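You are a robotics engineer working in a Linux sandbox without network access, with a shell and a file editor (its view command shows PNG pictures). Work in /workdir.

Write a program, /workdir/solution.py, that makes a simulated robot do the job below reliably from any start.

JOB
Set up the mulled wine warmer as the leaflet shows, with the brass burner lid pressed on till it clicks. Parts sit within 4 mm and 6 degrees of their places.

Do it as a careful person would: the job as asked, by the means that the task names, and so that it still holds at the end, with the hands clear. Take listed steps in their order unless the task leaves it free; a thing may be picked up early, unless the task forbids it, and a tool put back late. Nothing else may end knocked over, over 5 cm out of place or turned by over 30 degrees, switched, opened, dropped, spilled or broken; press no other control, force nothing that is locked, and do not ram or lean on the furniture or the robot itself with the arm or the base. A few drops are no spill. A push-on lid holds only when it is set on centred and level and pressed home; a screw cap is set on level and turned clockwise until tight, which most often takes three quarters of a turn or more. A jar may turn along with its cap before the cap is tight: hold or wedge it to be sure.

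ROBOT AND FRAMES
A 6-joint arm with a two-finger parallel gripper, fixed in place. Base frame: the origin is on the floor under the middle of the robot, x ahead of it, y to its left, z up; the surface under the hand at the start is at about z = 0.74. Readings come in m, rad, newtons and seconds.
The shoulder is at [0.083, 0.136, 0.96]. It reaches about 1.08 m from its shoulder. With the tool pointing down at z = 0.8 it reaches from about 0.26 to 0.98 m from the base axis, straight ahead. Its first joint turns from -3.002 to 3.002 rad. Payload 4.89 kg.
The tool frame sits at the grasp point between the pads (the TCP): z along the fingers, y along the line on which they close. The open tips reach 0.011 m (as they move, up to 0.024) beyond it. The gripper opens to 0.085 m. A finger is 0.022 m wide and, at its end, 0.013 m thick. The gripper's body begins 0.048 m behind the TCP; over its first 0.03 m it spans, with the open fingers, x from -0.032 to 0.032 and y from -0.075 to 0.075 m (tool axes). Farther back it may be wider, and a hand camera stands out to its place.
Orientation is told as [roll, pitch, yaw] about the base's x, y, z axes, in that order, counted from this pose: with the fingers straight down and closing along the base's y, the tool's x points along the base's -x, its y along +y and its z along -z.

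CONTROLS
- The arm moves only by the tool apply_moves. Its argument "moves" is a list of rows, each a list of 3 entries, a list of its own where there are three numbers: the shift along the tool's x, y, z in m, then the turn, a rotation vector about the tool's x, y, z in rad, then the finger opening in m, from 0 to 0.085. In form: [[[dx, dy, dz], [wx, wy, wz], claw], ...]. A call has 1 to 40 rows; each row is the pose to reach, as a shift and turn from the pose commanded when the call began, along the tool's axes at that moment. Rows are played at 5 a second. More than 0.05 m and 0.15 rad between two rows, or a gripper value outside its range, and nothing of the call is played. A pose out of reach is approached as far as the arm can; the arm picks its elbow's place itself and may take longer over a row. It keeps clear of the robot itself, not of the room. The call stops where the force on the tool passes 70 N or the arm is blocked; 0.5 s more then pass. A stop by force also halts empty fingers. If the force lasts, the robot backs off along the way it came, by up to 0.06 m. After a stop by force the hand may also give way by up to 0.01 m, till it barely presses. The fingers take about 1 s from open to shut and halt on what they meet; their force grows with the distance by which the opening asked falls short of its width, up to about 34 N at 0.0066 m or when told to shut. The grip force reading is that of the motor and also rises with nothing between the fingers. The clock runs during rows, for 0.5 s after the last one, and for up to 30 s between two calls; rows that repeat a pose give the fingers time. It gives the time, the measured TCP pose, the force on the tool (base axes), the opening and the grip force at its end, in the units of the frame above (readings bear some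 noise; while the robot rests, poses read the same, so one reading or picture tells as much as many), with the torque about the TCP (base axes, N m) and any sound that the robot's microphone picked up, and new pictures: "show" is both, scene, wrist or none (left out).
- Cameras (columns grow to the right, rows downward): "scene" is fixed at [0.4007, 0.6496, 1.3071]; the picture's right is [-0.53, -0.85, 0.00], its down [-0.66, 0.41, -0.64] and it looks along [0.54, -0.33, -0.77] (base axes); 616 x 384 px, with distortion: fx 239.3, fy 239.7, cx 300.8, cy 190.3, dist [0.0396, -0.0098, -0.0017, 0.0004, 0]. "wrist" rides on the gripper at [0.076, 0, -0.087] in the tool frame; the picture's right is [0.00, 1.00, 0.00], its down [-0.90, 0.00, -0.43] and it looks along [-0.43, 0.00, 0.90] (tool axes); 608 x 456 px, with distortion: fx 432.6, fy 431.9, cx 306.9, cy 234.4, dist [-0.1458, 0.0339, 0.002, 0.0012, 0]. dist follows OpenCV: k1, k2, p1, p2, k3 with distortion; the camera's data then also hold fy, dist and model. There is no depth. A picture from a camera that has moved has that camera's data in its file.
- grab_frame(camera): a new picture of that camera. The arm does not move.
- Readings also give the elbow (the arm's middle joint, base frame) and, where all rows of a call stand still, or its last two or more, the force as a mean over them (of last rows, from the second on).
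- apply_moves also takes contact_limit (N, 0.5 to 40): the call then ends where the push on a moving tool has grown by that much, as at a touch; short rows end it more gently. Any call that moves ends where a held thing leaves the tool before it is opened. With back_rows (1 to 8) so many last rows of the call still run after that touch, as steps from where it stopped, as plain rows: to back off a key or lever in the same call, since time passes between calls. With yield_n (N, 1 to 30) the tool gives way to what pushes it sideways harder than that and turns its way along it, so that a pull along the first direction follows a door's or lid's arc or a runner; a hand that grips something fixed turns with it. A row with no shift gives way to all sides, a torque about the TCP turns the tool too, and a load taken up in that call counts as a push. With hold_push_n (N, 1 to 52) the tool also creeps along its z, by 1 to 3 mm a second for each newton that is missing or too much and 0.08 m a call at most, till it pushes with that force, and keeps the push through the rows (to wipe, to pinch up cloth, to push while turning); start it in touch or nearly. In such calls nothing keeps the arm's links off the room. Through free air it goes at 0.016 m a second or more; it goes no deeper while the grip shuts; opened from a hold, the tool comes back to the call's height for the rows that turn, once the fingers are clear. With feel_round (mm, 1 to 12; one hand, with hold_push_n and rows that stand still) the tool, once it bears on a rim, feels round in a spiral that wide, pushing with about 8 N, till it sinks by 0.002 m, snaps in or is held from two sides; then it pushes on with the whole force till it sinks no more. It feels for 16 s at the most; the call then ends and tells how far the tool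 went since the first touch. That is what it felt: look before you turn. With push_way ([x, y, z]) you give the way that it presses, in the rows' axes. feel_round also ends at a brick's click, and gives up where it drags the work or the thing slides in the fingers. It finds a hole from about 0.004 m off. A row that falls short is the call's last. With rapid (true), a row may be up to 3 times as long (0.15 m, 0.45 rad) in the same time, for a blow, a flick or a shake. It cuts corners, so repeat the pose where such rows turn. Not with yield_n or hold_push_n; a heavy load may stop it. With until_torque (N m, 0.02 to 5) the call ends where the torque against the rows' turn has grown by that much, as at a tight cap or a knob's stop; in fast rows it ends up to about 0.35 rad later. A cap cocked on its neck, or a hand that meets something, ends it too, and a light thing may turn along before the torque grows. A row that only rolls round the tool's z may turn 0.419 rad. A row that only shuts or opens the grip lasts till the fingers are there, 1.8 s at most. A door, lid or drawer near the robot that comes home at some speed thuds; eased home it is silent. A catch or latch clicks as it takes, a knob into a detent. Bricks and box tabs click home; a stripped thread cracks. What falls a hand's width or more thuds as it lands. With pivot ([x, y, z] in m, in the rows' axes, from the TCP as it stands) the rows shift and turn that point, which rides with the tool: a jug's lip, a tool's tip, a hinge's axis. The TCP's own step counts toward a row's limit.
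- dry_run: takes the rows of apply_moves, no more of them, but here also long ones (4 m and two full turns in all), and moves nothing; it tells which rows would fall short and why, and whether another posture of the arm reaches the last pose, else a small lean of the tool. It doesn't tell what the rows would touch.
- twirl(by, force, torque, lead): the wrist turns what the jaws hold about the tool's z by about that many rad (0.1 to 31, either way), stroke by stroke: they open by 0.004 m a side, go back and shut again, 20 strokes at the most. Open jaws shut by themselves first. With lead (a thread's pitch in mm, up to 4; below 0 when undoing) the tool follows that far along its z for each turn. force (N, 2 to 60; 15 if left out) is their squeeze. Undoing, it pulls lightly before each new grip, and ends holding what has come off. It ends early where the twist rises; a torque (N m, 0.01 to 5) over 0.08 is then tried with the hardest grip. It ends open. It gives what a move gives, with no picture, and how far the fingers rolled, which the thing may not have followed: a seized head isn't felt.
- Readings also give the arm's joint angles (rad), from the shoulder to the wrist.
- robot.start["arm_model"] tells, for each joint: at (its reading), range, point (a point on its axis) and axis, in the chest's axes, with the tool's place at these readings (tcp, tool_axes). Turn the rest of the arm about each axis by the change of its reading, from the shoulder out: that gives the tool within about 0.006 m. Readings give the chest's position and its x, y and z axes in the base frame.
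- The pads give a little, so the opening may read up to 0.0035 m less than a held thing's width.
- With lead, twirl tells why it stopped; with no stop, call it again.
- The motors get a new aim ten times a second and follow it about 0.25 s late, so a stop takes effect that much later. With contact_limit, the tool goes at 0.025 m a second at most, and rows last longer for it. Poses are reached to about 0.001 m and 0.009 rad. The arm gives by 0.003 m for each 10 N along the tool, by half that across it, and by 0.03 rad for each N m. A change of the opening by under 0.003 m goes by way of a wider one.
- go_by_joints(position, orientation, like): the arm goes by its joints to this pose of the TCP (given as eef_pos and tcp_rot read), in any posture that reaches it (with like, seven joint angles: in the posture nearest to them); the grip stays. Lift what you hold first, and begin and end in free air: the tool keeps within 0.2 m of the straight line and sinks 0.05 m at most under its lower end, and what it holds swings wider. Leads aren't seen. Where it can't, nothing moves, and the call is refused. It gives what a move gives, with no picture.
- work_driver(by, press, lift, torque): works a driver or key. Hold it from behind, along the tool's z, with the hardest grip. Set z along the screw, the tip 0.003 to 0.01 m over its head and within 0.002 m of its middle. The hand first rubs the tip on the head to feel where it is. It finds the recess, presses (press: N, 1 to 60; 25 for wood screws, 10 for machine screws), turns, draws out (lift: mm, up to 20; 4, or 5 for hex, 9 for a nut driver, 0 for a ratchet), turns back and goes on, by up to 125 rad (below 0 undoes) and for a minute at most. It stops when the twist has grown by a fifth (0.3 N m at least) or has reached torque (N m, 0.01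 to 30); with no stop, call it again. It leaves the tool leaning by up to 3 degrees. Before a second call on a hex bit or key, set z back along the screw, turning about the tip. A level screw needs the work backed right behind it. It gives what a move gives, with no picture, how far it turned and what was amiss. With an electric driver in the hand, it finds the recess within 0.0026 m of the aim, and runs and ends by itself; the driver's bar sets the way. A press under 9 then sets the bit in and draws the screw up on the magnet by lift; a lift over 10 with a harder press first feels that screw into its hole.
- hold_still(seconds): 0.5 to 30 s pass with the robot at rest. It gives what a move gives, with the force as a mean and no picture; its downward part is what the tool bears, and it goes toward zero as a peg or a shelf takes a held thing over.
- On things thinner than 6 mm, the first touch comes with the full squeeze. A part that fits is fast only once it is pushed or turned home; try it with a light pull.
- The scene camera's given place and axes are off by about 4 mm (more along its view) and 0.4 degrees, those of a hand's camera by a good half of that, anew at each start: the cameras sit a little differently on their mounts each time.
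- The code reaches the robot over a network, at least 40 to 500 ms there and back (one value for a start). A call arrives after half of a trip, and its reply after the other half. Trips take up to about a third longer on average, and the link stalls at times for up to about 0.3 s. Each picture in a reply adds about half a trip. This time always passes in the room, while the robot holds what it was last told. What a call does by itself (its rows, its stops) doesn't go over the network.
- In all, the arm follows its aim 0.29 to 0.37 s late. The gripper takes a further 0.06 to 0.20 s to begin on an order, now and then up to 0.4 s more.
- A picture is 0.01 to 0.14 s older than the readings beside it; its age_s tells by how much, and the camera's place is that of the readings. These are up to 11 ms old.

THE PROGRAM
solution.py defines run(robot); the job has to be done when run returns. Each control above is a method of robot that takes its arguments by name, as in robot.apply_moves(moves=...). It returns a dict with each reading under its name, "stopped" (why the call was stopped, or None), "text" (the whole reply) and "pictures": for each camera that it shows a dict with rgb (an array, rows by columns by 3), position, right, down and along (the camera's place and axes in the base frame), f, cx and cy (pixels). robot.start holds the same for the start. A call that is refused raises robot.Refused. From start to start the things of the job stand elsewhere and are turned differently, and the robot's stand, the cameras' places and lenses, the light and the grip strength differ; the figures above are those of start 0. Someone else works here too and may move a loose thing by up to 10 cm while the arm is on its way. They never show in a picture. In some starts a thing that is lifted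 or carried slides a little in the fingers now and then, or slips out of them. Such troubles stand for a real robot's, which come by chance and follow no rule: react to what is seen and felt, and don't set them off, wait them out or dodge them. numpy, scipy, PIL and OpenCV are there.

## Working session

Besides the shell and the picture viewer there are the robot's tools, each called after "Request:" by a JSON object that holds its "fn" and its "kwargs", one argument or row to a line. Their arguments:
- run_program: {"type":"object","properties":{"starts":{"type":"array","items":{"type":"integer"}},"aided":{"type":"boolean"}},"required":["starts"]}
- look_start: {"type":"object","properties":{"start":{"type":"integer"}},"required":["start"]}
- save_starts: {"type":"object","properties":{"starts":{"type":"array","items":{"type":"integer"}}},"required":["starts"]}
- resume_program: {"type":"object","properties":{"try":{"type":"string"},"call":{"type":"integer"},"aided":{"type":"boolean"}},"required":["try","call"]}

Start 0 reads:
time: 0.0
eef_pos: [0.5426, 0.054, 1.0461]
tcp_rot: [0.0, 0.0, 0.0]
ft_force: [-0.1, 0.0, 0.3]
ft_torque: [0.0, 0.01, -0.03]
opening: 0.0852
grip_force: 0.2
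joint angles: [-0.168, -0.031, 0.0, 1.85, 1.819, 1.571, -0.168]
elbow: [0.0478, 0.0111, 1.3835]
chest position: [0.0001, 0.0, 0.9599]
chest axes: [[1.0, 0.0, 0.0], [0.0, 1.0, 0.0], [0.0, 0.0, 1.0]]
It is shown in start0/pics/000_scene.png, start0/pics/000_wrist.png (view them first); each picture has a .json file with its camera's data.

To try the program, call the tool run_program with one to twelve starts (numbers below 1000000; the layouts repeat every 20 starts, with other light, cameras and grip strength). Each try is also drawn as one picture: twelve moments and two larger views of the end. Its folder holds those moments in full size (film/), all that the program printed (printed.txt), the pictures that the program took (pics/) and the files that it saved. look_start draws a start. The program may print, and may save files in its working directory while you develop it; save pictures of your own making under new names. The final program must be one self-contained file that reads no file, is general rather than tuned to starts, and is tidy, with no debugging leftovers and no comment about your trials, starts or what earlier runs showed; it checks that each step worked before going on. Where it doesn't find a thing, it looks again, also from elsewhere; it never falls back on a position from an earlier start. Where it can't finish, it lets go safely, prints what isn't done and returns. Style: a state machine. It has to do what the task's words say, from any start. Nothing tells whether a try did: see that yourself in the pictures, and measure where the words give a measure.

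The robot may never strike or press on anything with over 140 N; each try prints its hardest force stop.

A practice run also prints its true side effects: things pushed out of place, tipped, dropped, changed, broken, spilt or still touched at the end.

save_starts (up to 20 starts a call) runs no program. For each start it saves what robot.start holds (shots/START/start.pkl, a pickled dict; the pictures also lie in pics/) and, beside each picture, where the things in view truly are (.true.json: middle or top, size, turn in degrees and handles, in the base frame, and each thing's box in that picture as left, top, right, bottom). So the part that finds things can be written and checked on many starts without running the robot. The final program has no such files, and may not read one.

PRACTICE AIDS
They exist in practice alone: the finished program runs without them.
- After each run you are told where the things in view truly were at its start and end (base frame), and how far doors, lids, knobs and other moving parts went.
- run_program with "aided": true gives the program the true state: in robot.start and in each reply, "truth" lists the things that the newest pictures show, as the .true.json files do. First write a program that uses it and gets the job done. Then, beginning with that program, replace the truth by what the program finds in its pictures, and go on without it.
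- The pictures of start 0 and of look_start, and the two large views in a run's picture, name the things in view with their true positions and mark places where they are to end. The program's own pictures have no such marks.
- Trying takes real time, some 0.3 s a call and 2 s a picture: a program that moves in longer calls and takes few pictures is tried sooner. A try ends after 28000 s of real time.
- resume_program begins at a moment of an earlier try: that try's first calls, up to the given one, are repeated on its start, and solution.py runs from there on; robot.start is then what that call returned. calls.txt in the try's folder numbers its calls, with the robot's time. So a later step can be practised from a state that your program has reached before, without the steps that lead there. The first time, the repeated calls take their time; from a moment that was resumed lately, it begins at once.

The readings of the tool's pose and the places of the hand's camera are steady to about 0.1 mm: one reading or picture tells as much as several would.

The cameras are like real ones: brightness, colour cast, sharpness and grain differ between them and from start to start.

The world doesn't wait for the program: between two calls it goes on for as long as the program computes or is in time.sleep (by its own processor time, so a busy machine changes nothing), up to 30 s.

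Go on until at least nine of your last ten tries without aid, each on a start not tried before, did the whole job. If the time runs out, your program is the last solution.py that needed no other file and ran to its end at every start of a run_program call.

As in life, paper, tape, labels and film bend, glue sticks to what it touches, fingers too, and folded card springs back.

```bash
cd /workdir; ls -laR . | head -50; cat start0/pics/*.json
```

```text
.:
total 16
drwxr-xr-x  4 agent agent 4096 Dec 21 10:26 .
drwxr-xr-x 22 root  root  4096 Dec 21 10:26 ..
drwxr-xr-x  2 agent agent 4096 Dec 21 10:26 pics
drwxr-xr-x  3 agent agent 4096 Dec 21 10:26 start0

./pics:
total 8
drwxr-xr-x 2 agent agent 4096 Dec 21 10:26 .
drwxr-xr-x 4 agent agent 4096 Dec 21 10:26 ..

./start0:
total 12
drwxr-xr-x 3 agent agent 4096 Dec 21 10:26 .
drwxr-xr-x 4 agent agent 4096 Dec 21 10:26 ..
drwxr-xr-x 2 agent agent 4096 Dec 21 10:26 pics

./start0/pics:
total 632
drwxr-xr-x 2 agent agent   4096 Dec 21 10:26 .
drwxr-xr-x 3 agent agent   4096 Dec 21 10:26 ..
-rw-r--r-- 1 agent agent    277 Jan  1  1970 000_scene.json
-rw-r--r-- 1 agent agent 305299 Jan  1  1970 000_scene.png
-rw-r--r-- 1 agent agent    272 Jan  1  1970 000_wrist.json
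-rw-r--r-- 1 agent agent 322179 Jan  1  1970 000_wrist.png
{"position": [0.4007, 0.6496, 1.3071], "right": [-0.5259, -0.8505, 0.0], "down": [-0.6564, 0.4059, -0.636], "along": [0.5409, -0.3345, -0.7717], "f": 239.3, "cx": 300.8, "cy": 190.3, "fy": 239.7, "dist": [0.0396, -0.0098, -0.0017, 0.0004, 0], "model": "radial", "age_s": 0.093}{"position": [0.4667, 0.0547, 1.1337], "right": [-0.0017, 1.0, -0.0012], "down": [0.9033, 0.0021, 0.429], "along": [0.429, -0.0004, -0.9033], "f": 432.6, "cx": 306.9, "cy": 234.4, "fy": 431.9, "dist": [-0.1458, 0.0339, 0.002, 0.0012, 0], "model": "radial", "age_s": 0.106}
```

View /workdir/start0/pics/000_scene.png

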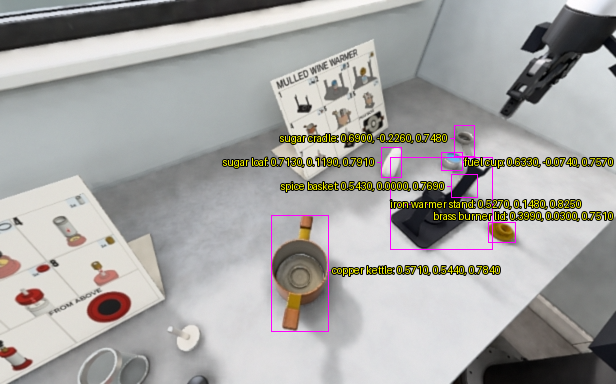

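View /workdir/start0/pics/000_wrist.png

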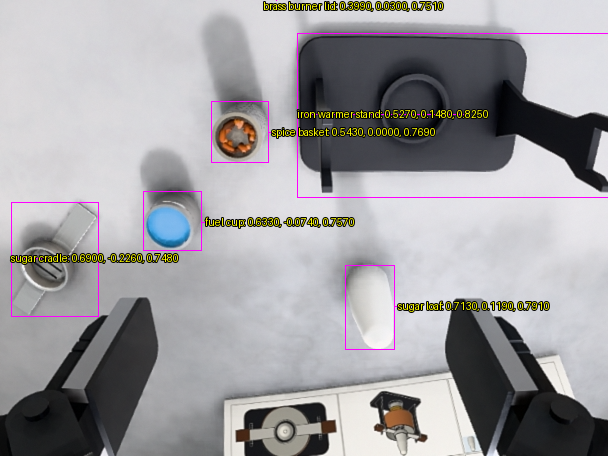

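Request:
{"fn": "save_starts", "kwargs": {
  "starts": [0,1,2,3,4,5,6,7,8,9,10,11,12,13,14,15,16,17,18,19]
}}

```text
shots/0: start.pkl, pics/000_scene.true.json, pics/000_wrist.true.json
shots/1: start.pkl, pics/000_scene.true.json, pics/000_wrist.true.json
shots/2: start.pkl, pics/000_scene.true.json, pics/000_wrist.true.json
shots/3: start.pkl, pics/000_scene.true.json, pics/000_wrist.true.json
shots/4: start.pkl, pics/000_scene.true.json, pics/000_wrist.true.json
shots/5: start.pkl, pics/000_scene.true.json, pics/000_wrist.true.json
shots/6: start.pkl, pics/000_scene.true.json, pics/000_wrist.true.json
shots/7: start.pkl, pics/000_scene.true.json, pics/000_wrist.true.json
shots/8: start.pkl, pics/000_scene.true.json, pics/000_wrist.true.json
shots/9: start.pkl, pics/000_scene.true.json, pics/000_wrist.true.json
shots/10: start.pkl, pics/000_scene.true.json, pics/000_wrist.true.json
shots/11: start.pkl, pics/000_scene.true.json, pics/000_wrist.true.json
shots/12: start.pkl, pics/000_scene.true.json, pics/000_wrist.true.json
shots/13: start.pkl, pics/000_scene.true.json, pics/000_wrist.true.json
shots/14: start.pkl, pics/000_scene.true.json, pics/000_wrist.true.json
shots/15: start.pkl, pics/000_scene.true.json, pics/000_wrist.true.json
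shots/16: start.pkl, pics/000_scene.true.json, pics/000_wrist.true.json
shots/17: start.pkl, pics/000_scene.true.json, pics/000_wrist.true.json
shots/18: start.pkl, pics/000_scene.true.json, pics/000_wrist.true.json
shots/19: start.pkl, pics/000_scene.true.json, pics/000_wrist.true.json
```

```bash
cd /workdir; ls -R shots | head -30; cat shots/0/pics/*.true.json; nproc; free -g; python3 -c "import cv2,scipy,numpy,sys;print(cv2.__version__,scipy.__version__,numpy.__version__,sys.version)"; pip list 2>/dev/null
```

```text
shots:
0
1
10
11
12
13
14
15
16
17
18
19
2
3
4
5
6
7
8
9

shots/0:
pics
start.pkl

shots/0/pics:
000_scene.json
000_scene.png
000_scene.true.json
{"time_s": 0.0, "things": [{"name": "iron warmer stand", "centre": [0.527, 0.148, 0.825], "size": [0.2, 0.12, 0.17], "yaw": 91.0, "tilt": 0, "foot_top_z": [0.74, 0.91], "box": [390, 157, 492, 249]}, {"name": "fuel cup", "centre": [0.633, -0.074, 0.757], "size": [0.048, 0.048, 0.034], "yaw": 119.0, "tilt": 0, "foot_top_z": [0.74, 0.774], "box": [441, 152, 462, 170]}, {"name": "copper kettle", "centre": [0.571, 0.544, 0.784], "size": [0.24, 0.12, 0.089], "yaw": 140.0, "tilt": 0, "foot_top_z": [0.74, 0.829], "box": [271, 215, 328, 331]}, {"name": "spice basket", "centre": [0.543, 0.0, 0.769], "size": [0.04, 0.04, 0.058], "yaw": 68.0, "tilt": 0, "foot_top_z": [0.74, 0.798], "box": [451, 174, 477, 197]}, {"name": "sugar cradle", "centre": [0.69, -0.226, 0.748], "size": [0.171, 0.055, 0.017], "yaw": -43.0, "tilt": 0, "foot_top_z": [0.74, 0.757], "box": [454, 125, 474, 156]}, {"name": "sugar loaf", "centre": [0.713, 0.119, 0.791], "size": [0.046, 0.046, 0.102], "yaw": -86.0, "tilt": 0, "foot_top_z": [0.74, 0.842], "box": [381, 147, 401, 177]}, {"name": "brass burner lid", "centre": [0.399, 0.03, 0.751], "size": [0.055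, 0.055, 0.022], "yaw": 148.0, "tilt": 0, "foot_top_z": [0.74, 0.762], "box": [488, 222, 515, 242]}]}{"time_s": 0.0, "things": [{"name": "iron warmer stand", "centre": [0.527, 0.148, 0.825], "size": [0.2, 0.12, 0.17], "yaw": 91.0, "tilt": 0, "foot_top_z": [0.74, 0.91], "box": [297, 33, 629, 197]}, {"name": "fuel cup", "centre": [0.633, -0.074, 0.757], "size": [0.048, 0.048, 0.034], "yaw": 119.0, "tilt": 0, "foot_top_z": [0.74, 0.774], "box": [143, 191, 201, 250]}, {"name": "copper kettle", "centre": [0.571, 0.544, 0.784], "size": [0.24, 0.12, 0.089], "yaw": 140.0, "tilt": 0, "foot_top_z": [0.74, 0.829]}, {"name": "spice basket", "centre": [0.543, 0.0, 0.769], "size": [0.04, 0.04, 0.058], "yaw": 68.0, "tilt": 0, "foot_top_z": [0.74, 0.798], "box": [211, 101, 268, 162]}, {"name": "sugar cradle", "centre": [0.69, -0.226, 0.748], "size": [0.171, 0.055, 0.017], "yaw": -43.0, "tilt": 0, "foot_top_z": [0.74, 0.757], "box": [11, 202, 98, 316]}, {"name": "sugar loaf", "centre": [0.713, 0.119, 0.791], "size": [0.046, 0.046, 0.102], "yaw": -86.0, "tilt": 0, "foot_top_z": [0.74, 0.842], "box": [345, 265, 394, 349]}, {"name": "brass burner lid", "centre": [0.399, 0.03, 0.751], "size": [0.055, 0.055, 0.022], "yaw": 148.0, "tilt": 0, "foot_top_z": [0.74, 0.762], "box": [263, -20, 290, -16]}]}2
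               total        used        free      shared  buff/cache   available
Mem:               3           0           3           0           0           3
Swap:              0           0           0
4.12.0 1.16.1 2.3.5 3.13.15 (main, Aug  5 2026, 12:25:43) [GCC 15.3.0]
```

```bash
cd /workdir; cat > mont.py <<'E'
import cv2,numpy as np,sys
def mont(files,out,cols=3,scale=1.0):
    ims=[cv2.imread(f) if isinstance(f,str) else f for f in files]
    h=max(i.shape[0] for i in ims);w=max(i.shape[1] for i in ims)
    rows=(len(ims)+cols-1)//cols
    M=np.zeros((rows*h,cols*w,3),np.uint8)
    for k,i in enumerate(ims):
        M[k//cols*h:k//cols*h+i.shape[0],k%cols*w:k%cols*w+i.shape[1]]=i
    if scale!=1: M=cv2.resize(M,None,fx=scale,fy=scale,interpolation=cv2.INTER_AREA if scale<1 else cv2.INTER_CUBIC)
    cv2.imwrite(out,M)
if __name__=='__main__':
    mont(sys.argv[4:],sys.argv[1],int(sys.argv[2]),float(sys.argv[3]))
E
python3 mont.py /tmp/a.png 3 1 shots/{0..8}/pics/000_scene.png
python3 mont.py /tmp/b.png 3 1 shots/{0..8}/pics/000_wrist.png
python3 - <<'E'
import pickle,json
for s in range(20):
    d=pickle.load(open(f'shots/{s}/start.pkl','rb'))
    if s==0:
        print({k:v for k,v in d.items() if k!='pictures'})
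    print(s,d['eef_pos'],d['tcp_rot'],d['pictures']['scene']['position'],d['pictures']['scene']['along'],d['pictures']['scene']['f'],d['pictures']['wrist']['f'],d['pictures']['wrist']['rgb'].shape)
    t={}
    for c in ('scene','wrist'):
        for x in json.load(open(f'shots/{s}/pics/000_{c}.true.json'))['things']: t[x['name']]=x
    for n,x in t.items(): print('    ',n,x['centre'],x['size'],x['yaw'],x['foot_top_z'])
E
```

```text
{'stopped': None, 'text': 'time: 0.0\neef_pos: [0.5426, 0.054, 1.0461]\ntcp_rot: [0.0, 0.0, 0.0]\nft_force: [-0.1, 0.0, 0.3]\nft_torque: [0.0, 0.01, -0.03]\nopening: 0.0852\ngrip_force: 0.2\njoint angles: [-0.168, -0.031, 0.0, 1.85, 1.819, 1.571, -0.168]\nelbow: [0.0478, 0.0111, 1.3835]\nchest position: [0.0001, 0.0, 0.9599]\nchest axes: [[1.0, 0.0, 0.0], [0.0, 1.0, 0.0], [0.0, 0.0, 1.0]]', 'time': 0.0, 'eef_pos': [0.5426, 0.054, 1.0461], 'tcp_rot': [0.0, 0.0, 0.0], 'ft_force': [-0.1, 0.0, 0.3], 'ft_torque': [0.0, 0.01, -0.03], 'opening': 0.0852, 'grip_force': 0.2, 'joint angles': [-0.168, -0.031, 0.0, 1.85, 1.819, 1.571, -0.168], 'elbow': [0.0478, 0.0111, 1.3835], 'chest position': [0.0001, 0.0, 0.9599], 'chest axes': [[1.0, 0.0, 0.0], [0.0, 1.0, 0.0], [0.0, 0.0, 1.0]], 'arm_model': {'at': [-0.1679, -0.03072, 0.0, 1.8504, 1.81933, 1.57097, -0.16773], 'range': [[-2.96706, 2.96706], [-1.65806, 1.95477], [0.0, 0.0], [0.03491, 2.86234], [-1.15192, 4.76475], [-2.96706, 2.96706], [-3.05433, 3.05433]], 'point': [[0.06, 0.0, 0.0], [0.0831, 0.1361, 0.0], [0.0831, 0.1361, 0.0], [0.0483, 0.0091, 0.4248], [0.4229, -0.0544, 0.3282], [0.4441, 0.0708, 0.3282], [0.5426, 0.0541, 0.2282]], 'axis': [[0.0, 0.0, 1.0], [0.1671, 0.9859, 0.0], [0.0, 0.0, 0.0], [0.1671, 0.9859, 0.0], [-0.1671, -0.9859, 0.0], [-0.9859, 0.1671, 0.0003], [-0.0004, -0.0001, -1.0]], 'slides':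 [False, False, False, False, False, False, False], 'tcp': [0.5426, 0.0541, 0.0861], 'tool_axes': [[-1.0, 0.0002, 0.0004], [0.0002, 1.0, -0.0001], [-0.0004, -0.0001, -1.0]]}}
0 [0.5426, 0.054, 1.0461] [0.0, 0.0, 0.0] [0.4007 0.6496 1.3071] [ 0.5409 -0.3345 -0.7717] 239.3 432.6 (456, 608, 3)
     iron warmer stand [0.527, 0.148, 0.825] [0.2, 0.12, 0.17] 91.0 [0.74, 0.91]
     fuel cup [0.633, -0.074, 0.757] [0.048, 0.048, 0.034] 119.0 [0.74, 0.774]
     copper kettle [0.571, 0.544, 0.784] [0.24, 0.12, 0.089] 140.0 [0.74, 0.829]
     spice basket [0.543, 0.0, 0.769] [0.04, 0.04, 0.058] 68.0 [0.74, 0.798]
     sugar cradle [0.69, -0.226, 0.748] [0.171, 0.055, 0.017] -43.0 [0.74, 0.757]
     sugar loaf [0.713, 0.119, 0.791] [0.046, 0.046, 0.102] -86.0 [0.74, 0.842]
     brass burner lid [0.399, 0.03, 0.751] [0.055, 0.055, 0.022] 148.0 [0.74, 0.762]
1 [0.3279, 0.3196, 1.0425] [0.0, 0.0, 0.0] [0.4004 0.4996 1.307 ] [ 0.3672 -0.3396 -0.8659] 241.0 432.6 (456, 608, 3)
     iron warmer stand [0.675, 0.204, 0.825] [0.2, 0.12, 0.17] 5.0 [0.74, 0.91]
     fuel cup [0.5, -0.049, 0.757] [0.048, 0.048, 0.034] -176.0 [0.74, 0.774]
     copper kettle [0.632, 0.425, 0.784] [0.24, 0.12, 0.089] -146.0 [0.74, 0.829]
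     spice basket [0.694, -0.223, 0.769] [0.04, 0.04, 0.058] 88.0 [0.74, 0.798]
     sugar cradle [0.73, 0.01, 0.748] [0.171, 0.055, 0.017] -73.0 [0.74, 0.757]
     sugar loaf [0.78, -0.228, 0.791] [0.046, 0.046, 0.102] 175.0 [0.74, 0.842]
     brass burner lid [0.615, -0.189, 0.751] [0.055, 0.055, 0.022] -120.0 [0.74, 0.762]
2 [0.2678, -0.4009, 1.0826] [0.0, 0.0, 0.0] [ 0.3999 -0.6498  1.3068] [-0.0585  0.1765 -0.9826] 206.8 432.6 (456, 608, 3)
     iron warmer stand [0.46, -0.315, 0.825] [0.2, 0.12, 0.17] -70.0 [0.74, 0.91]
     fuel cup [0.532, -0.521, 0.757] [0.048, 0.048, 0.034] -125.0 [0.74, 0.774]
     copper kettle [0.714, -0.186, 0.784] [0.24, 0.12, 0.089] 172.0 [0.74, 0.829]
     spice basket [0.298, -0.653, 0.769] [0.04, 0.04, 0.058] -130.0 [0.74, 0.798]
     sugar cradle [0.43, -0.813, 0.748] [0.171, 0.055, 0.017] 128.0 [0.74, 0.757]
     sugar loaf [0.451, -0.547, 0.791] [0.046, 0.046, 0.102] -126.0 [0.74, 0.842]
     brass burner lid [0.349, -0.423, 0.751] [0.055, 0.055, 0.022] 143.0 [0.74, 0.762]
3 [0.521, 0.2068, 1.0101] [0.0, 0.0, 0.0] [ 0.2208 -0.4999  1.4671] [ 0.6577  0.0845 -0.7485] 218.9 432.6 (456, 608, 3)
     iron warmer stand [0.78, -0.106, 0.825] [0.2, 0.12, 0.17] 23.0 [0.74, 0.91]
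     fuel cup [0.608, -0.47, 0.757] [0.048, 0.048, 0.034] -48.0 [0.74, 0.774]
     copper kettle [0.932, -0.203, 0.784] [0.24, 0.12, 0.089] -137.0 [0.74, 0.829]
     spice basket [0.42, -0.52, 0.769] [0.04, 0.04, 0.058] -175.0 [0.74, 0.798]
     sugar cradle [0.549, -0.268, 0.748] [0.171, 0.055, 0.017] 54.0 [0.74, 0.757]
     sugar loaf [0.622, -0.58, 0.791] [0.046, 0.046, 0.102] 50.0 [0.74, 0.842]
     brass burner lid [0.772, -0.337, 0.751] [0.055, 0.055, 0.022] -82.0 [0.74, 0.762]
4 [0.4554, -0.4581, 1.0637] [0.0, 0.0, 0.0] [ 0.0507 -0.4997  1.307 ] [ 0.5311  0.2436 -0.8115] 232.9 432.6 (456, 608, 3)
     iron warmer stand [0.532, -0.439, 0.825] [0.2, 0.12, 0.17] -149.0 [0.74, 0.91]
     fuel cup [0.356, -0.4, 0.757] [0.048, 0.048, 0.034] -93.0 [0.74, 0.774]
     copper kettle [0.718, -0.223, 0.784] [0.24, 0.12, 0.089] 87.0 [0.74, 0.829]
     spice basket [0.205, -0.44, 0.769] [0.04, 0.04, 0.058] -16.0 [0.74, 0.798]
     sugar cradle [0.318, -0.592, 0.748] [0.171, 0.055, 0.017] -146.0 [0.74, 0.757]
     sugar loaf [0.533, -0.816, 0.791] [0.046, 0.046, 0.102] 83.0 [0.74, 0.842]
     brass burner lid [0.241, -0.761, 0.751] [0.055, 0.055, 0.022] 84.0 [0.74, 0.762]
     leaflet [0.766, -0.647, 0.873] [0.42, 0.193, 0.265] -146.0 [0.74, 1.005]
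5 [0.4077, -0.2132, 1.0178] [0.0, 0.0, 0.0] [0.3991 0.6491 1.4678] [-0.6855 -0.6965 -0.2119] 206.8 432.6 (456, 608, 3)
     iron warmer stand [0.291, -0.568, 0.825] [0.2, 0.12, 0.17] -65.0 [0.74, 0.91]
     fuel cup [0.11, -0.388, 0.757] [0.048, 0.048, 0.034] 154.0 [0.74, 0.774]
     copper kettle [0.56, -0.489, 0.784] [0.24, 0.12, 0.089] -139.0 [0.74, 0.829]
     spice basket [0.099, -0.747, 0.769] [0.04, 0.04, 0.058] 27.0 [0.74, 0.798]
     sugar cradle [0.025, -0.633, 0.748] [0.171, 0.055, 0.017] 157.0 [0.74, 0.757]
     sugar loaf [-0.123, -0.765, 0.791] [0.046, 0.046, 0.102] -18.0 [0.74, 0.842]
     brass burner lid [0.057, -0.504, 0.751] [0.055, 0.055, 0.022] 77.0 [0.74, 0.762]
6 [0.427, -0.347, 1.0705] [0.0, 0.0, 0.0] [ 0.3998 -0.6495  1.4669] [-0.1983  0.4394 -0.8762] 234.0 432.6 (456, 608, 3)
     iron warmer stand [0.542, -0.333, 0.825] [0.2, 0.12, 0.17] -39.0 [0.74, 0.91]
     fuel cup [0.386, -0.435, 0.757] [0.048, 0.048, 0.034] -47.0 [0.74, 0.774]
     copper kettle [0.768, -0.193, 0.784] [0.24, 0.12, 0.089] 66.0 [0.74, 0.829]
     spice basket [0.314, -0.497, 0.769] [0.04, 0.04, 0.058] -136.0 [0.74, 0.798]
     sugar cradle [0.315, -0.627, 0.748] [0.171, 0.055, 0.017] 37.0 [0.74, 0.757]
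     sugar loaf [0.568, -0.534, 0.791] [0.046, 0.046, 0.102] -27.0 [0.74, 0.842]
     brass burner lid [0.469, -0.659, 0.751] [0.055, 0.055, 0.022] 141.0 [0.74, 0.762]
7 [0.5664, 0.1542, 1.0263] [0.0, 0.0, 0.0] [ 0.2207 -0.4996  1.307 ] [ 0.5206  0.3359 -0.785 ] 226.4 432.6 (456, 608, 3)
     iron warmer stand [0.599, -0.244, 0.825] [0.2, 0.12, 0.17] 70.0 [0.74, 0.91]
     fuel cup [0.405, -0.305, 0.757] [0.048, 0.048, 0.034] -54.0 [0.74, 0.774]
     copper kettle [0.845, -0.135, 0.784] [0.24, 0.12, 0.089] 112.0 [0.74, 0.829]
     spice basket [0.504, -0.611, 0.769] [0.04, 0.04, 0.058] -162.0 [0.74, 0.798]
     sugar cradle [0.603, -0.509, 0.748] [0.171, 0.055, 0.017] -168.0 [0.74, 0.757]
     sugar loaf [0.483, -0.709, 0.791] [0.046, 0.046, 0.102] 50.0 [0.74, 0.842]
     brass burner lid [0.263, -0.465, 0.751] [0.055, 0.055, 0.022] 55.0 [0.74, 0.762]
8 [0.6442, -0.0562, 1.0296] [0.0, 0.0, 0.0] [ 0.3999 -0.4998  1.4668] [-0.0909  0.1585 -0.9832] 233.8 432.6 (456, 608, 3)
     iron warmer stand [0.51, -0.363, 0.825] [0.2, 0.12, 0.17] 142.0 [0.74, 0.91]
     fuel cup [0.463, -0.659, 0.757] [0.048, 0.048, 0.034] 148.0 [0.74, 0.774]
     copper kettle [0.807, -0.331, 0.784] [0.24, 0.12, 0.089] 34.0 [0.74, 0.829]
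     spice basket [0.523, -0.727, 0.769] [0.04, 0.04, 0.058] 101.0 [0.74, 0.798]
     sugar cradle [0.6, -0.545, 0.748] [0.171, 0.055, 0.017] -105.0 [0.74, 0.757]
     sugar loaf [0.588, -0.775, 0.791] [0.046, 0.046, 0.102] -93.0 [0.74, 0.842]
     brass burner lid [0.347, -0.563, 0.751] [0.055, 0.055, 0.022] -138.0 [0.74, 0.762]
     palm knob [0.951, 0.11, 0.757] [0.04, 0.04, 0.034] -45.0 [0.74, 0.774]
     brass stop sleeve [0.905, 0.177, 0.751] [0.02, 0.02, 0.022] -135.0 [0.74, 0.762]
9 [0.3968, -0.4941, 1.0221] [0.0, 0.0, 0.002] [0.4002 0.499  1.4674] [ 0.149  -0.861  -0.4863] 288.1 432.6 (456, 608, 3)
     iron warmer stand [0.552, -0.411, 0.825] [0.2, 0.12, 0.17] 126.0 [0.74, 0.91]
     fuel cup [0.382, -0.425, 0.757] [0.048, 0.048, 0.034] -40.0 [0.74, 0.774]
     copper kettle [0.774, -0.317, 0.784] [0.24, 0.12, 0.089] -141.0 [0.74, 0.829]
     spice basket [0.37, -0.85, 0.769] [0.04, 0.04, 0.058] -162.0 [0.74, 0.798]
     sugar cradle [0.424, -0.649, 0.748] [0.171, 0.055, 0.017] -118.0 [0.74, 0.757]
     sugar loaf [0.354, -0.572, 0.791] [0.046, 0.046, 0.102] -12.0 [0.74, 0.842]
     brass burner lid [0.472, -0.766, 0.751] [0.055, 0.055, 0.022] -36.0 [0.74, 0.762]
10 [0.3308, -0.4277, 1.0107] [0.0, 0.0, 0.0] [ 0.4003 -0.6499  1.4668] [ 0.25    0.1321 -0.9592] 282.9 432.6 (456, 608, 3)
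     iron warmer stand [0.481, -0.387, 0.825] [0.2, 0.12, 0.17] 129.0 [0.74, 0.91]
     fuel cup [0.349, -0.563, 0.757] [0.048, 0.048, 0.034] 142.0 [0.74, 0.774]
     copper kettle [0.739, -0.286, 0.784] [0.24, 0.12, 0.089] -142.0 [0.74, 0.829]
     spice basket [0.489, -0.581, 0.769] [0.04, 0.04, 0.058] 64.0 [0.74, 0.798]
     sugar cradle [0.253, -0.521, 0.748] [0.171, 0.055, 0.017] 46.0 [0.74, 0.757]
     sugar loaf [0.619, -0.522, 0.791] [0.046, 0.046, 0.102] -16.0 [0.74, 0.842]
     brass burner lid [0.286, -0.688, 0.751] [0.055, 0.055, 0.022] 9.0 [0.74, 0.762]
11 [0.5595, 0.0335, 1.0304] [0.0, 0.0, 0.0] [ 0.3999 -0.6494  1.467 ] [-0.0501  0.5114 -0.8579] 237.6 432.6 (456, 608, 3)
     iron warmer stand [0.5, -0.247, 0.825] [0.2, 0.12, 0.17] 154.0 [0.74, 0.91]
     fuel cup [0.709, -0.248, 0.757] [0.048, 0.048, 0.034] 58.0 [0.74, 0.774]
     copper kettle [0.778, -0.076, 0.784] [0.24, 0.12, 0.089] -2.0 [0.74, 0.829]
     spice basket [0.405, -0.375, 0.769] [0.04, 0.04, 0.058] 105.0 [0.74, 0.798]
     sugar cradle [0.439, -0.617, 0.748] [0.171, 0.055, 0.017] -106.0 [0.74, 0.757]
     sugar loaf [0.542, -0.48, 0.791] [0.046, 0.046, 0.102] -33.0 [0.74, 0.842]
     brass burner lid [0.672, -0.343, 0.751] [0.055, 0.055, 0.022] -91.0 [0.74, 0.762]
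12 [0.4874, 0.2991, 1.0392] [0.0, 0.0, 0.0] [0.2208 0.5001 1.3071] [ 0.6249  0.0531 -0.7789] 239.7 432.6 (456, 608, 3)
     iron warmer stand [0.596, 0.26, 0.825] [0.2, 0.12, 0.17] -87.0 [0.74, 0.91]
     fuel cup [0.532, -0.082, 0.757] [0.048, 0.048, 0.034] -64.0 [0.74, 0.774]
     copper kettle [0.55, 0.494, 0.784] [0.24, 0.12, 0.089] 9.0 [0.74, 0.829]
     spice basket [0.646, -0.128, 0.769] [0.04, 0.04, 0.058] -76.0 [0.74, 0.798]
     sugar cradle [0.44, 0.084, 0.748] [0.171, 0.055, 0.017] -179.0 [0.74, 0.757]
     sugar loaf [0.636, 0.064, 0.791] [0.046, 0.046, 0.102] 166.0 [0.74, 0.842]
     brass burner lid [0.472, 0.193, 0.751] [0.055, 0.055, 0.022] 39.0 [0.74, 0.762]
13 [0.313, -0.4962, 1.0812] [0.0, 0.0, 0.0] [ 0.4002 -0.4996  1.4668] [ 0.1244  0.3259 -0.9372] 262.0 432.6 (456, 608, 3)
     iron warmer stand [0.546, -0.286, 0.825] [0.2, 0.12, 0.17] 139.0 [0.74, 0.91]
     fuel cup [0.764, -0.372, 0.757] [0.048, 0.048, 0.034] 25.0 [0.74, 0.774]
     copper kettle [1.011, -0.195, 0.784] [0.24, 0.12, 0.089] -32.0 [0.74, 0.829]
     spice basket [0.438, -0.658, 0.769] [0.04, 0.04, 0.058] 172.0 [0.74, 0.798]
     sugar cradle [0.647, -0.485, 0.748] [0.171, 0.055, 0.017] -89.0 [0.74, 0.757]
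     sugar loaf [0.39, -0.582, 0.791] [0.046, 0.046, 0.102] -119.0 [0.74, 0.842]
     brass burner lid [0.359, -0.402, 0.751] [0.055, 0.055, 0.022] -141.0 [0.74, 0.762]
14 [0.2176, -0.5015, 1.0497] [0.0, 0.0, 0.0] [ 0.3998 -0.6498  1.4667] [-0.1485  0.1016 -0.9837] 231.4 432.6 (456, 608, 3)
     iron warmer stand [0.47, -0.342, 0.825] [0.2, 0.12, 0.17] 133.0 [0.74, 0.91]
     fuel cup [0.278, -0.586, 0.757] [0.048, 0.048, 0.034] -168.0 [0.74, 0.774]
     copper kettle [0.69, -0.204, 0.784] [0.24, 0.12, 0.089] 145.0 [0.74, 0.829]
     spice basket [0.432, -0.704, 0.769] [0.04, 0.04, 0.058] 139.0 [0.74, 0.798]
     sugar cradle [0.449, -0.566, 0.748] [0.171, 0.055, 0.017] -31.0 [0.74, 0.757]
     sugar loaf [0.336, -0.731, 0.791] [0.046, 0.046, 0.102] 37.0 [0.74, 0.842]
     brass burner lid [0.556, -0.805, 0.751] [0.055, 0.055, 0.022] 24.0 [0.74, 0.762]
15 [0.5518, 0.0975, 1.0309] [0.0, 0.0, 0.0] [0.2202 0.6489 1.3074] [ 0.1624 -0.8678 -0.4697] 252.5 432.6 (456, 608, 3)
     iron warmer stand [0.474, 0.075, 0.825] [0.2, 0.12, 0.17] 97.0 [0.74, 0.91]
     fuel cup [0.77, -0.22, 0.757] [0.048, 0.048, 0.034] 55.0 [0.74, 0.774]
     copper kettle [0.621, 0.311, 0.784] [0.24, 0.12, 0.089] -12.0 [0.74, 0.829]
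     spice basket [0.506, -0.259, 0.769] [0.04, 0.04, 0.058] 95.0 [0.74, 0.798]
     sugar cradle [0.626, -0.051, 0.748] [0.171, 0.055, 0.017] 83.0 [0.74, 0.757]
     sugar loaf [0.653, -0.229, 0.791] [0.046, 0.046, 0.102] -6.0 [0.74, 0.842]
     brass burner lid [0.457, -0.119, 0.751] [0.055, 0.055, 0.022] -125.0 [0.74, 0.762]
     leaflet [0.946, 0.035, 0.873] [0.42, 0.193, 0.265] -91.0 [0.74, 1.005]
16 [0.5012, 0.2113, 1.049] [0.0, 0.0, 0.0] [0.2208 0.4997 1.3072] [ 0.6788 -0.3022 -0.6692] 300.6 432.6 (456, 608, 3)
     iron warmer stand [0.531, 0.23, 0.825] [0.2, 0.12, 0.17] -59.0 [0.74, 0.91]
     fuel cup [0.469, 0.064, 0.757] [0.048, 0.048, 0.034] -118.0 [0.74, 0.774]
     copper kettle [0.691, 0.563, 0.784] [0.24, 0.12, 0.089] 101.0 [0.74, 0.829]
     spice basket [0.698, 0.074, 0.769] [0.04, 0.04, 0.058] 72.0 [0.74, 0.798]
     sugar cradle [0.696, 0.227, 0.748] [0.171, 0.055, 0.017] -80.0 [0.74, 0.757]
     sugar loaf [0.445, -0.048, 0.791] [0.046, 0.046, 0.102] 106.0 [0.74, 0.842]
     brass burner lid [0.615, -0.101, 0.751] [0.055, 0.055, 0.022] 36.0 [0.74, 0.762]
17 [0.4402, -0.0352, 0.9962] [0.0, 0.0, 0.0] [0.0508 0.6497 1.4672] [ 0.6511 -0.2571 -0.7141] 239.0 432.6 (456, 608, 3)
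     iron warmer stand [0.541, 0.097, 0.825] [0.2, 0.12, 0.17] -140.0 [0.74, 0.91]
     fuel cup [0.735, 0.014, 0.757] [0.048, 0.048, 0.034] -89.0 [0.74, 0.774]
     copper kettle [0.663, 0.419, 0.784] [0.24, 0.12, 0.089] -163.0 [0.74, 0.829]
     spice basket [0.607, -0.166, 0.769] [0.04, 0.04, 0.058] 119.0 [0.74, 0.798]
     sugar cradle [0.72, -0.332, 0.748] [0.171, 0.055, 0.017] -44.0 [0.74, 0.757]
     sugar loaf [0.77, -0.074, 0.791] [0.046, 0.046, 0.102] 14.0 [0.74, 0.842]
     brass burner lid [0.482, -0.077, 0.751] [0.055, 0.055, 0.022] 71.0 [0.74, 0.762]
18 [0.153, -0.4317, 1.0752] [0.0, 0.0, 0.0] [ 0.3997 -0.6496  1.4669] [-0.2471  0.3082 -0.9187] 262.8 432.6 (456, 608, 3)
     iron warmer stand [0.345, -0.419, 0.825] [0.2, 0.12, 0.17] 151.0 [0.74, 0.91]
     fuel cup [0.457, -0.612, 0.757] [0.048, 0.048, 0.034] 2.0 [0.74, 0.774]
     copper kettle [0.66, -0.259, 0.784] [0.24, 0.12, 0.089] -67.0 [0.74, 0.829]
     spice basket [0.193, -0.664, 0.769] [0.04, 0.04, 0.058] 160.0 [0.74, 0.798]
     sugar cradle [0.534, -0.489, 0.748] [0.171, 0.055, 0.017] -129.0 [0.74, 0.757]
     sugar loaf [0.287, -0.795, 0.791] [0.046, 0.046, 0.102] -106.0 [0.74, 0.842]
     brass burner lid [0.325, -0.613, 0.751] [0.055, 0.055, 0.022] 174.0 [0.74, 0.762]
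19 [0.5314, 0.1046, 1.0705] [0.0, 0.0, 0.0] [0.0508 0.5001 1.4671] [ 0.6882  0.0796 -0.7212] 315.7 432.6 (456, 608, 3)
     iron warmer stand [0.498, 0.246, 0.825] [0.2, 0.12, 0.17] -145.0 [0.74, 0.91]
     fuel cup [0.703, 0.32, 0.757] [0.048, 0.048, 0.034] -131.0 [0.74, 0.774]
     copper kettle [0.579, 0.481, 0.784] [0.24, 0.12, 0.089] -13.0 [0.74, 0.829]
     spice basket [0.621, 0.03, 0.769] [0.04, 0.04, 0.058] 156.0 [0.74, 0.798]
     sugar cradle [0.647, -0.107, 0.748] [0.171, 0.055, 0.017] 85.0 [0.74, 0.757]
     sugar loaf [0.707, 0.171, 0.791] [0.046, 0.046, 0.102] 141.0 [0.74, 0.842]
     brass burner lid [0.698, 0.088, 0.751] [0.055, 0.055, 0.022] -74.0 [0.74, 0.762]
```

View /tmp/a.png

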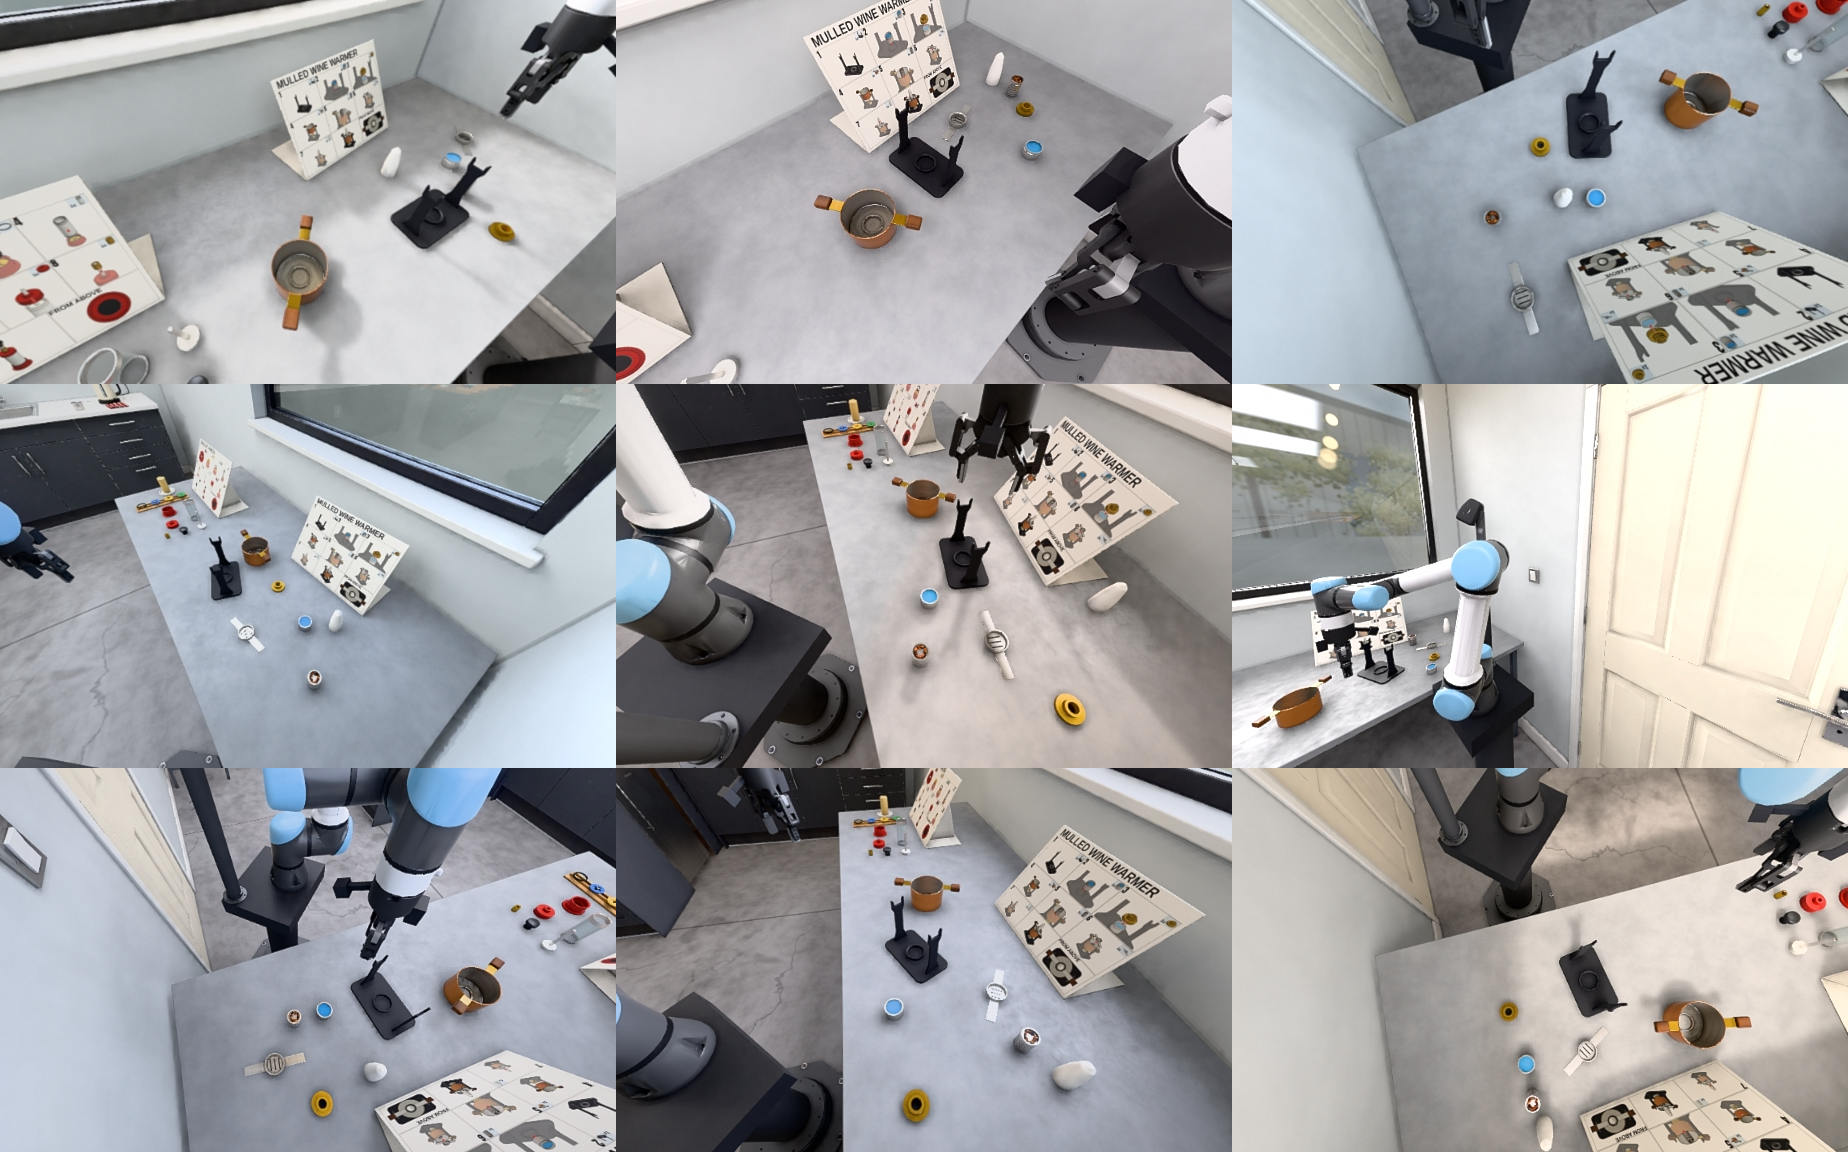

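View /tmp/b.png

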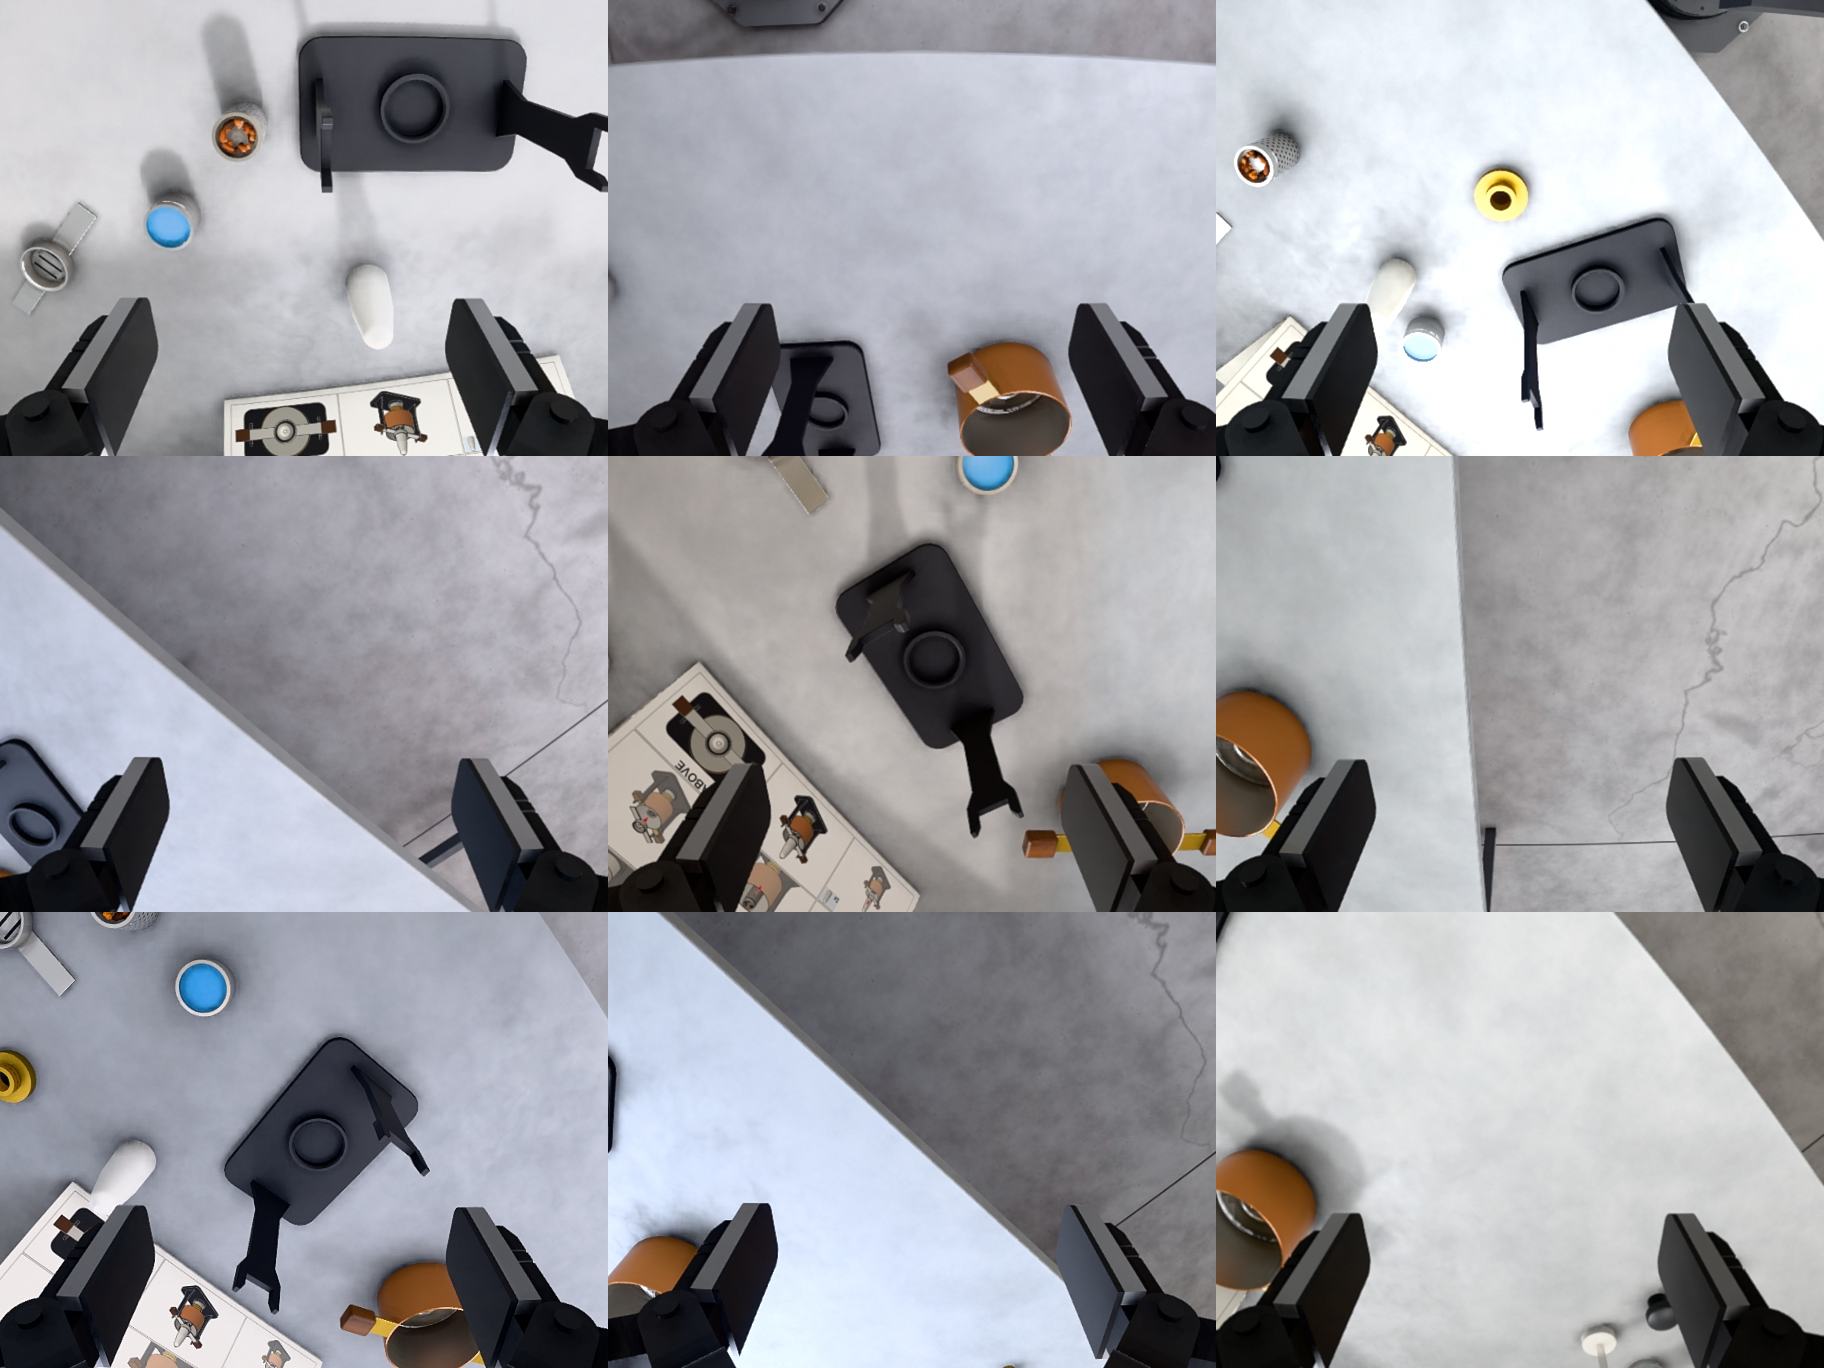

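```bash
cd /workdir; python3 mont.py /tmp/a.png 3 1 shots/{9..19}/pics/000_scene.png
```

```text
(no output)
```

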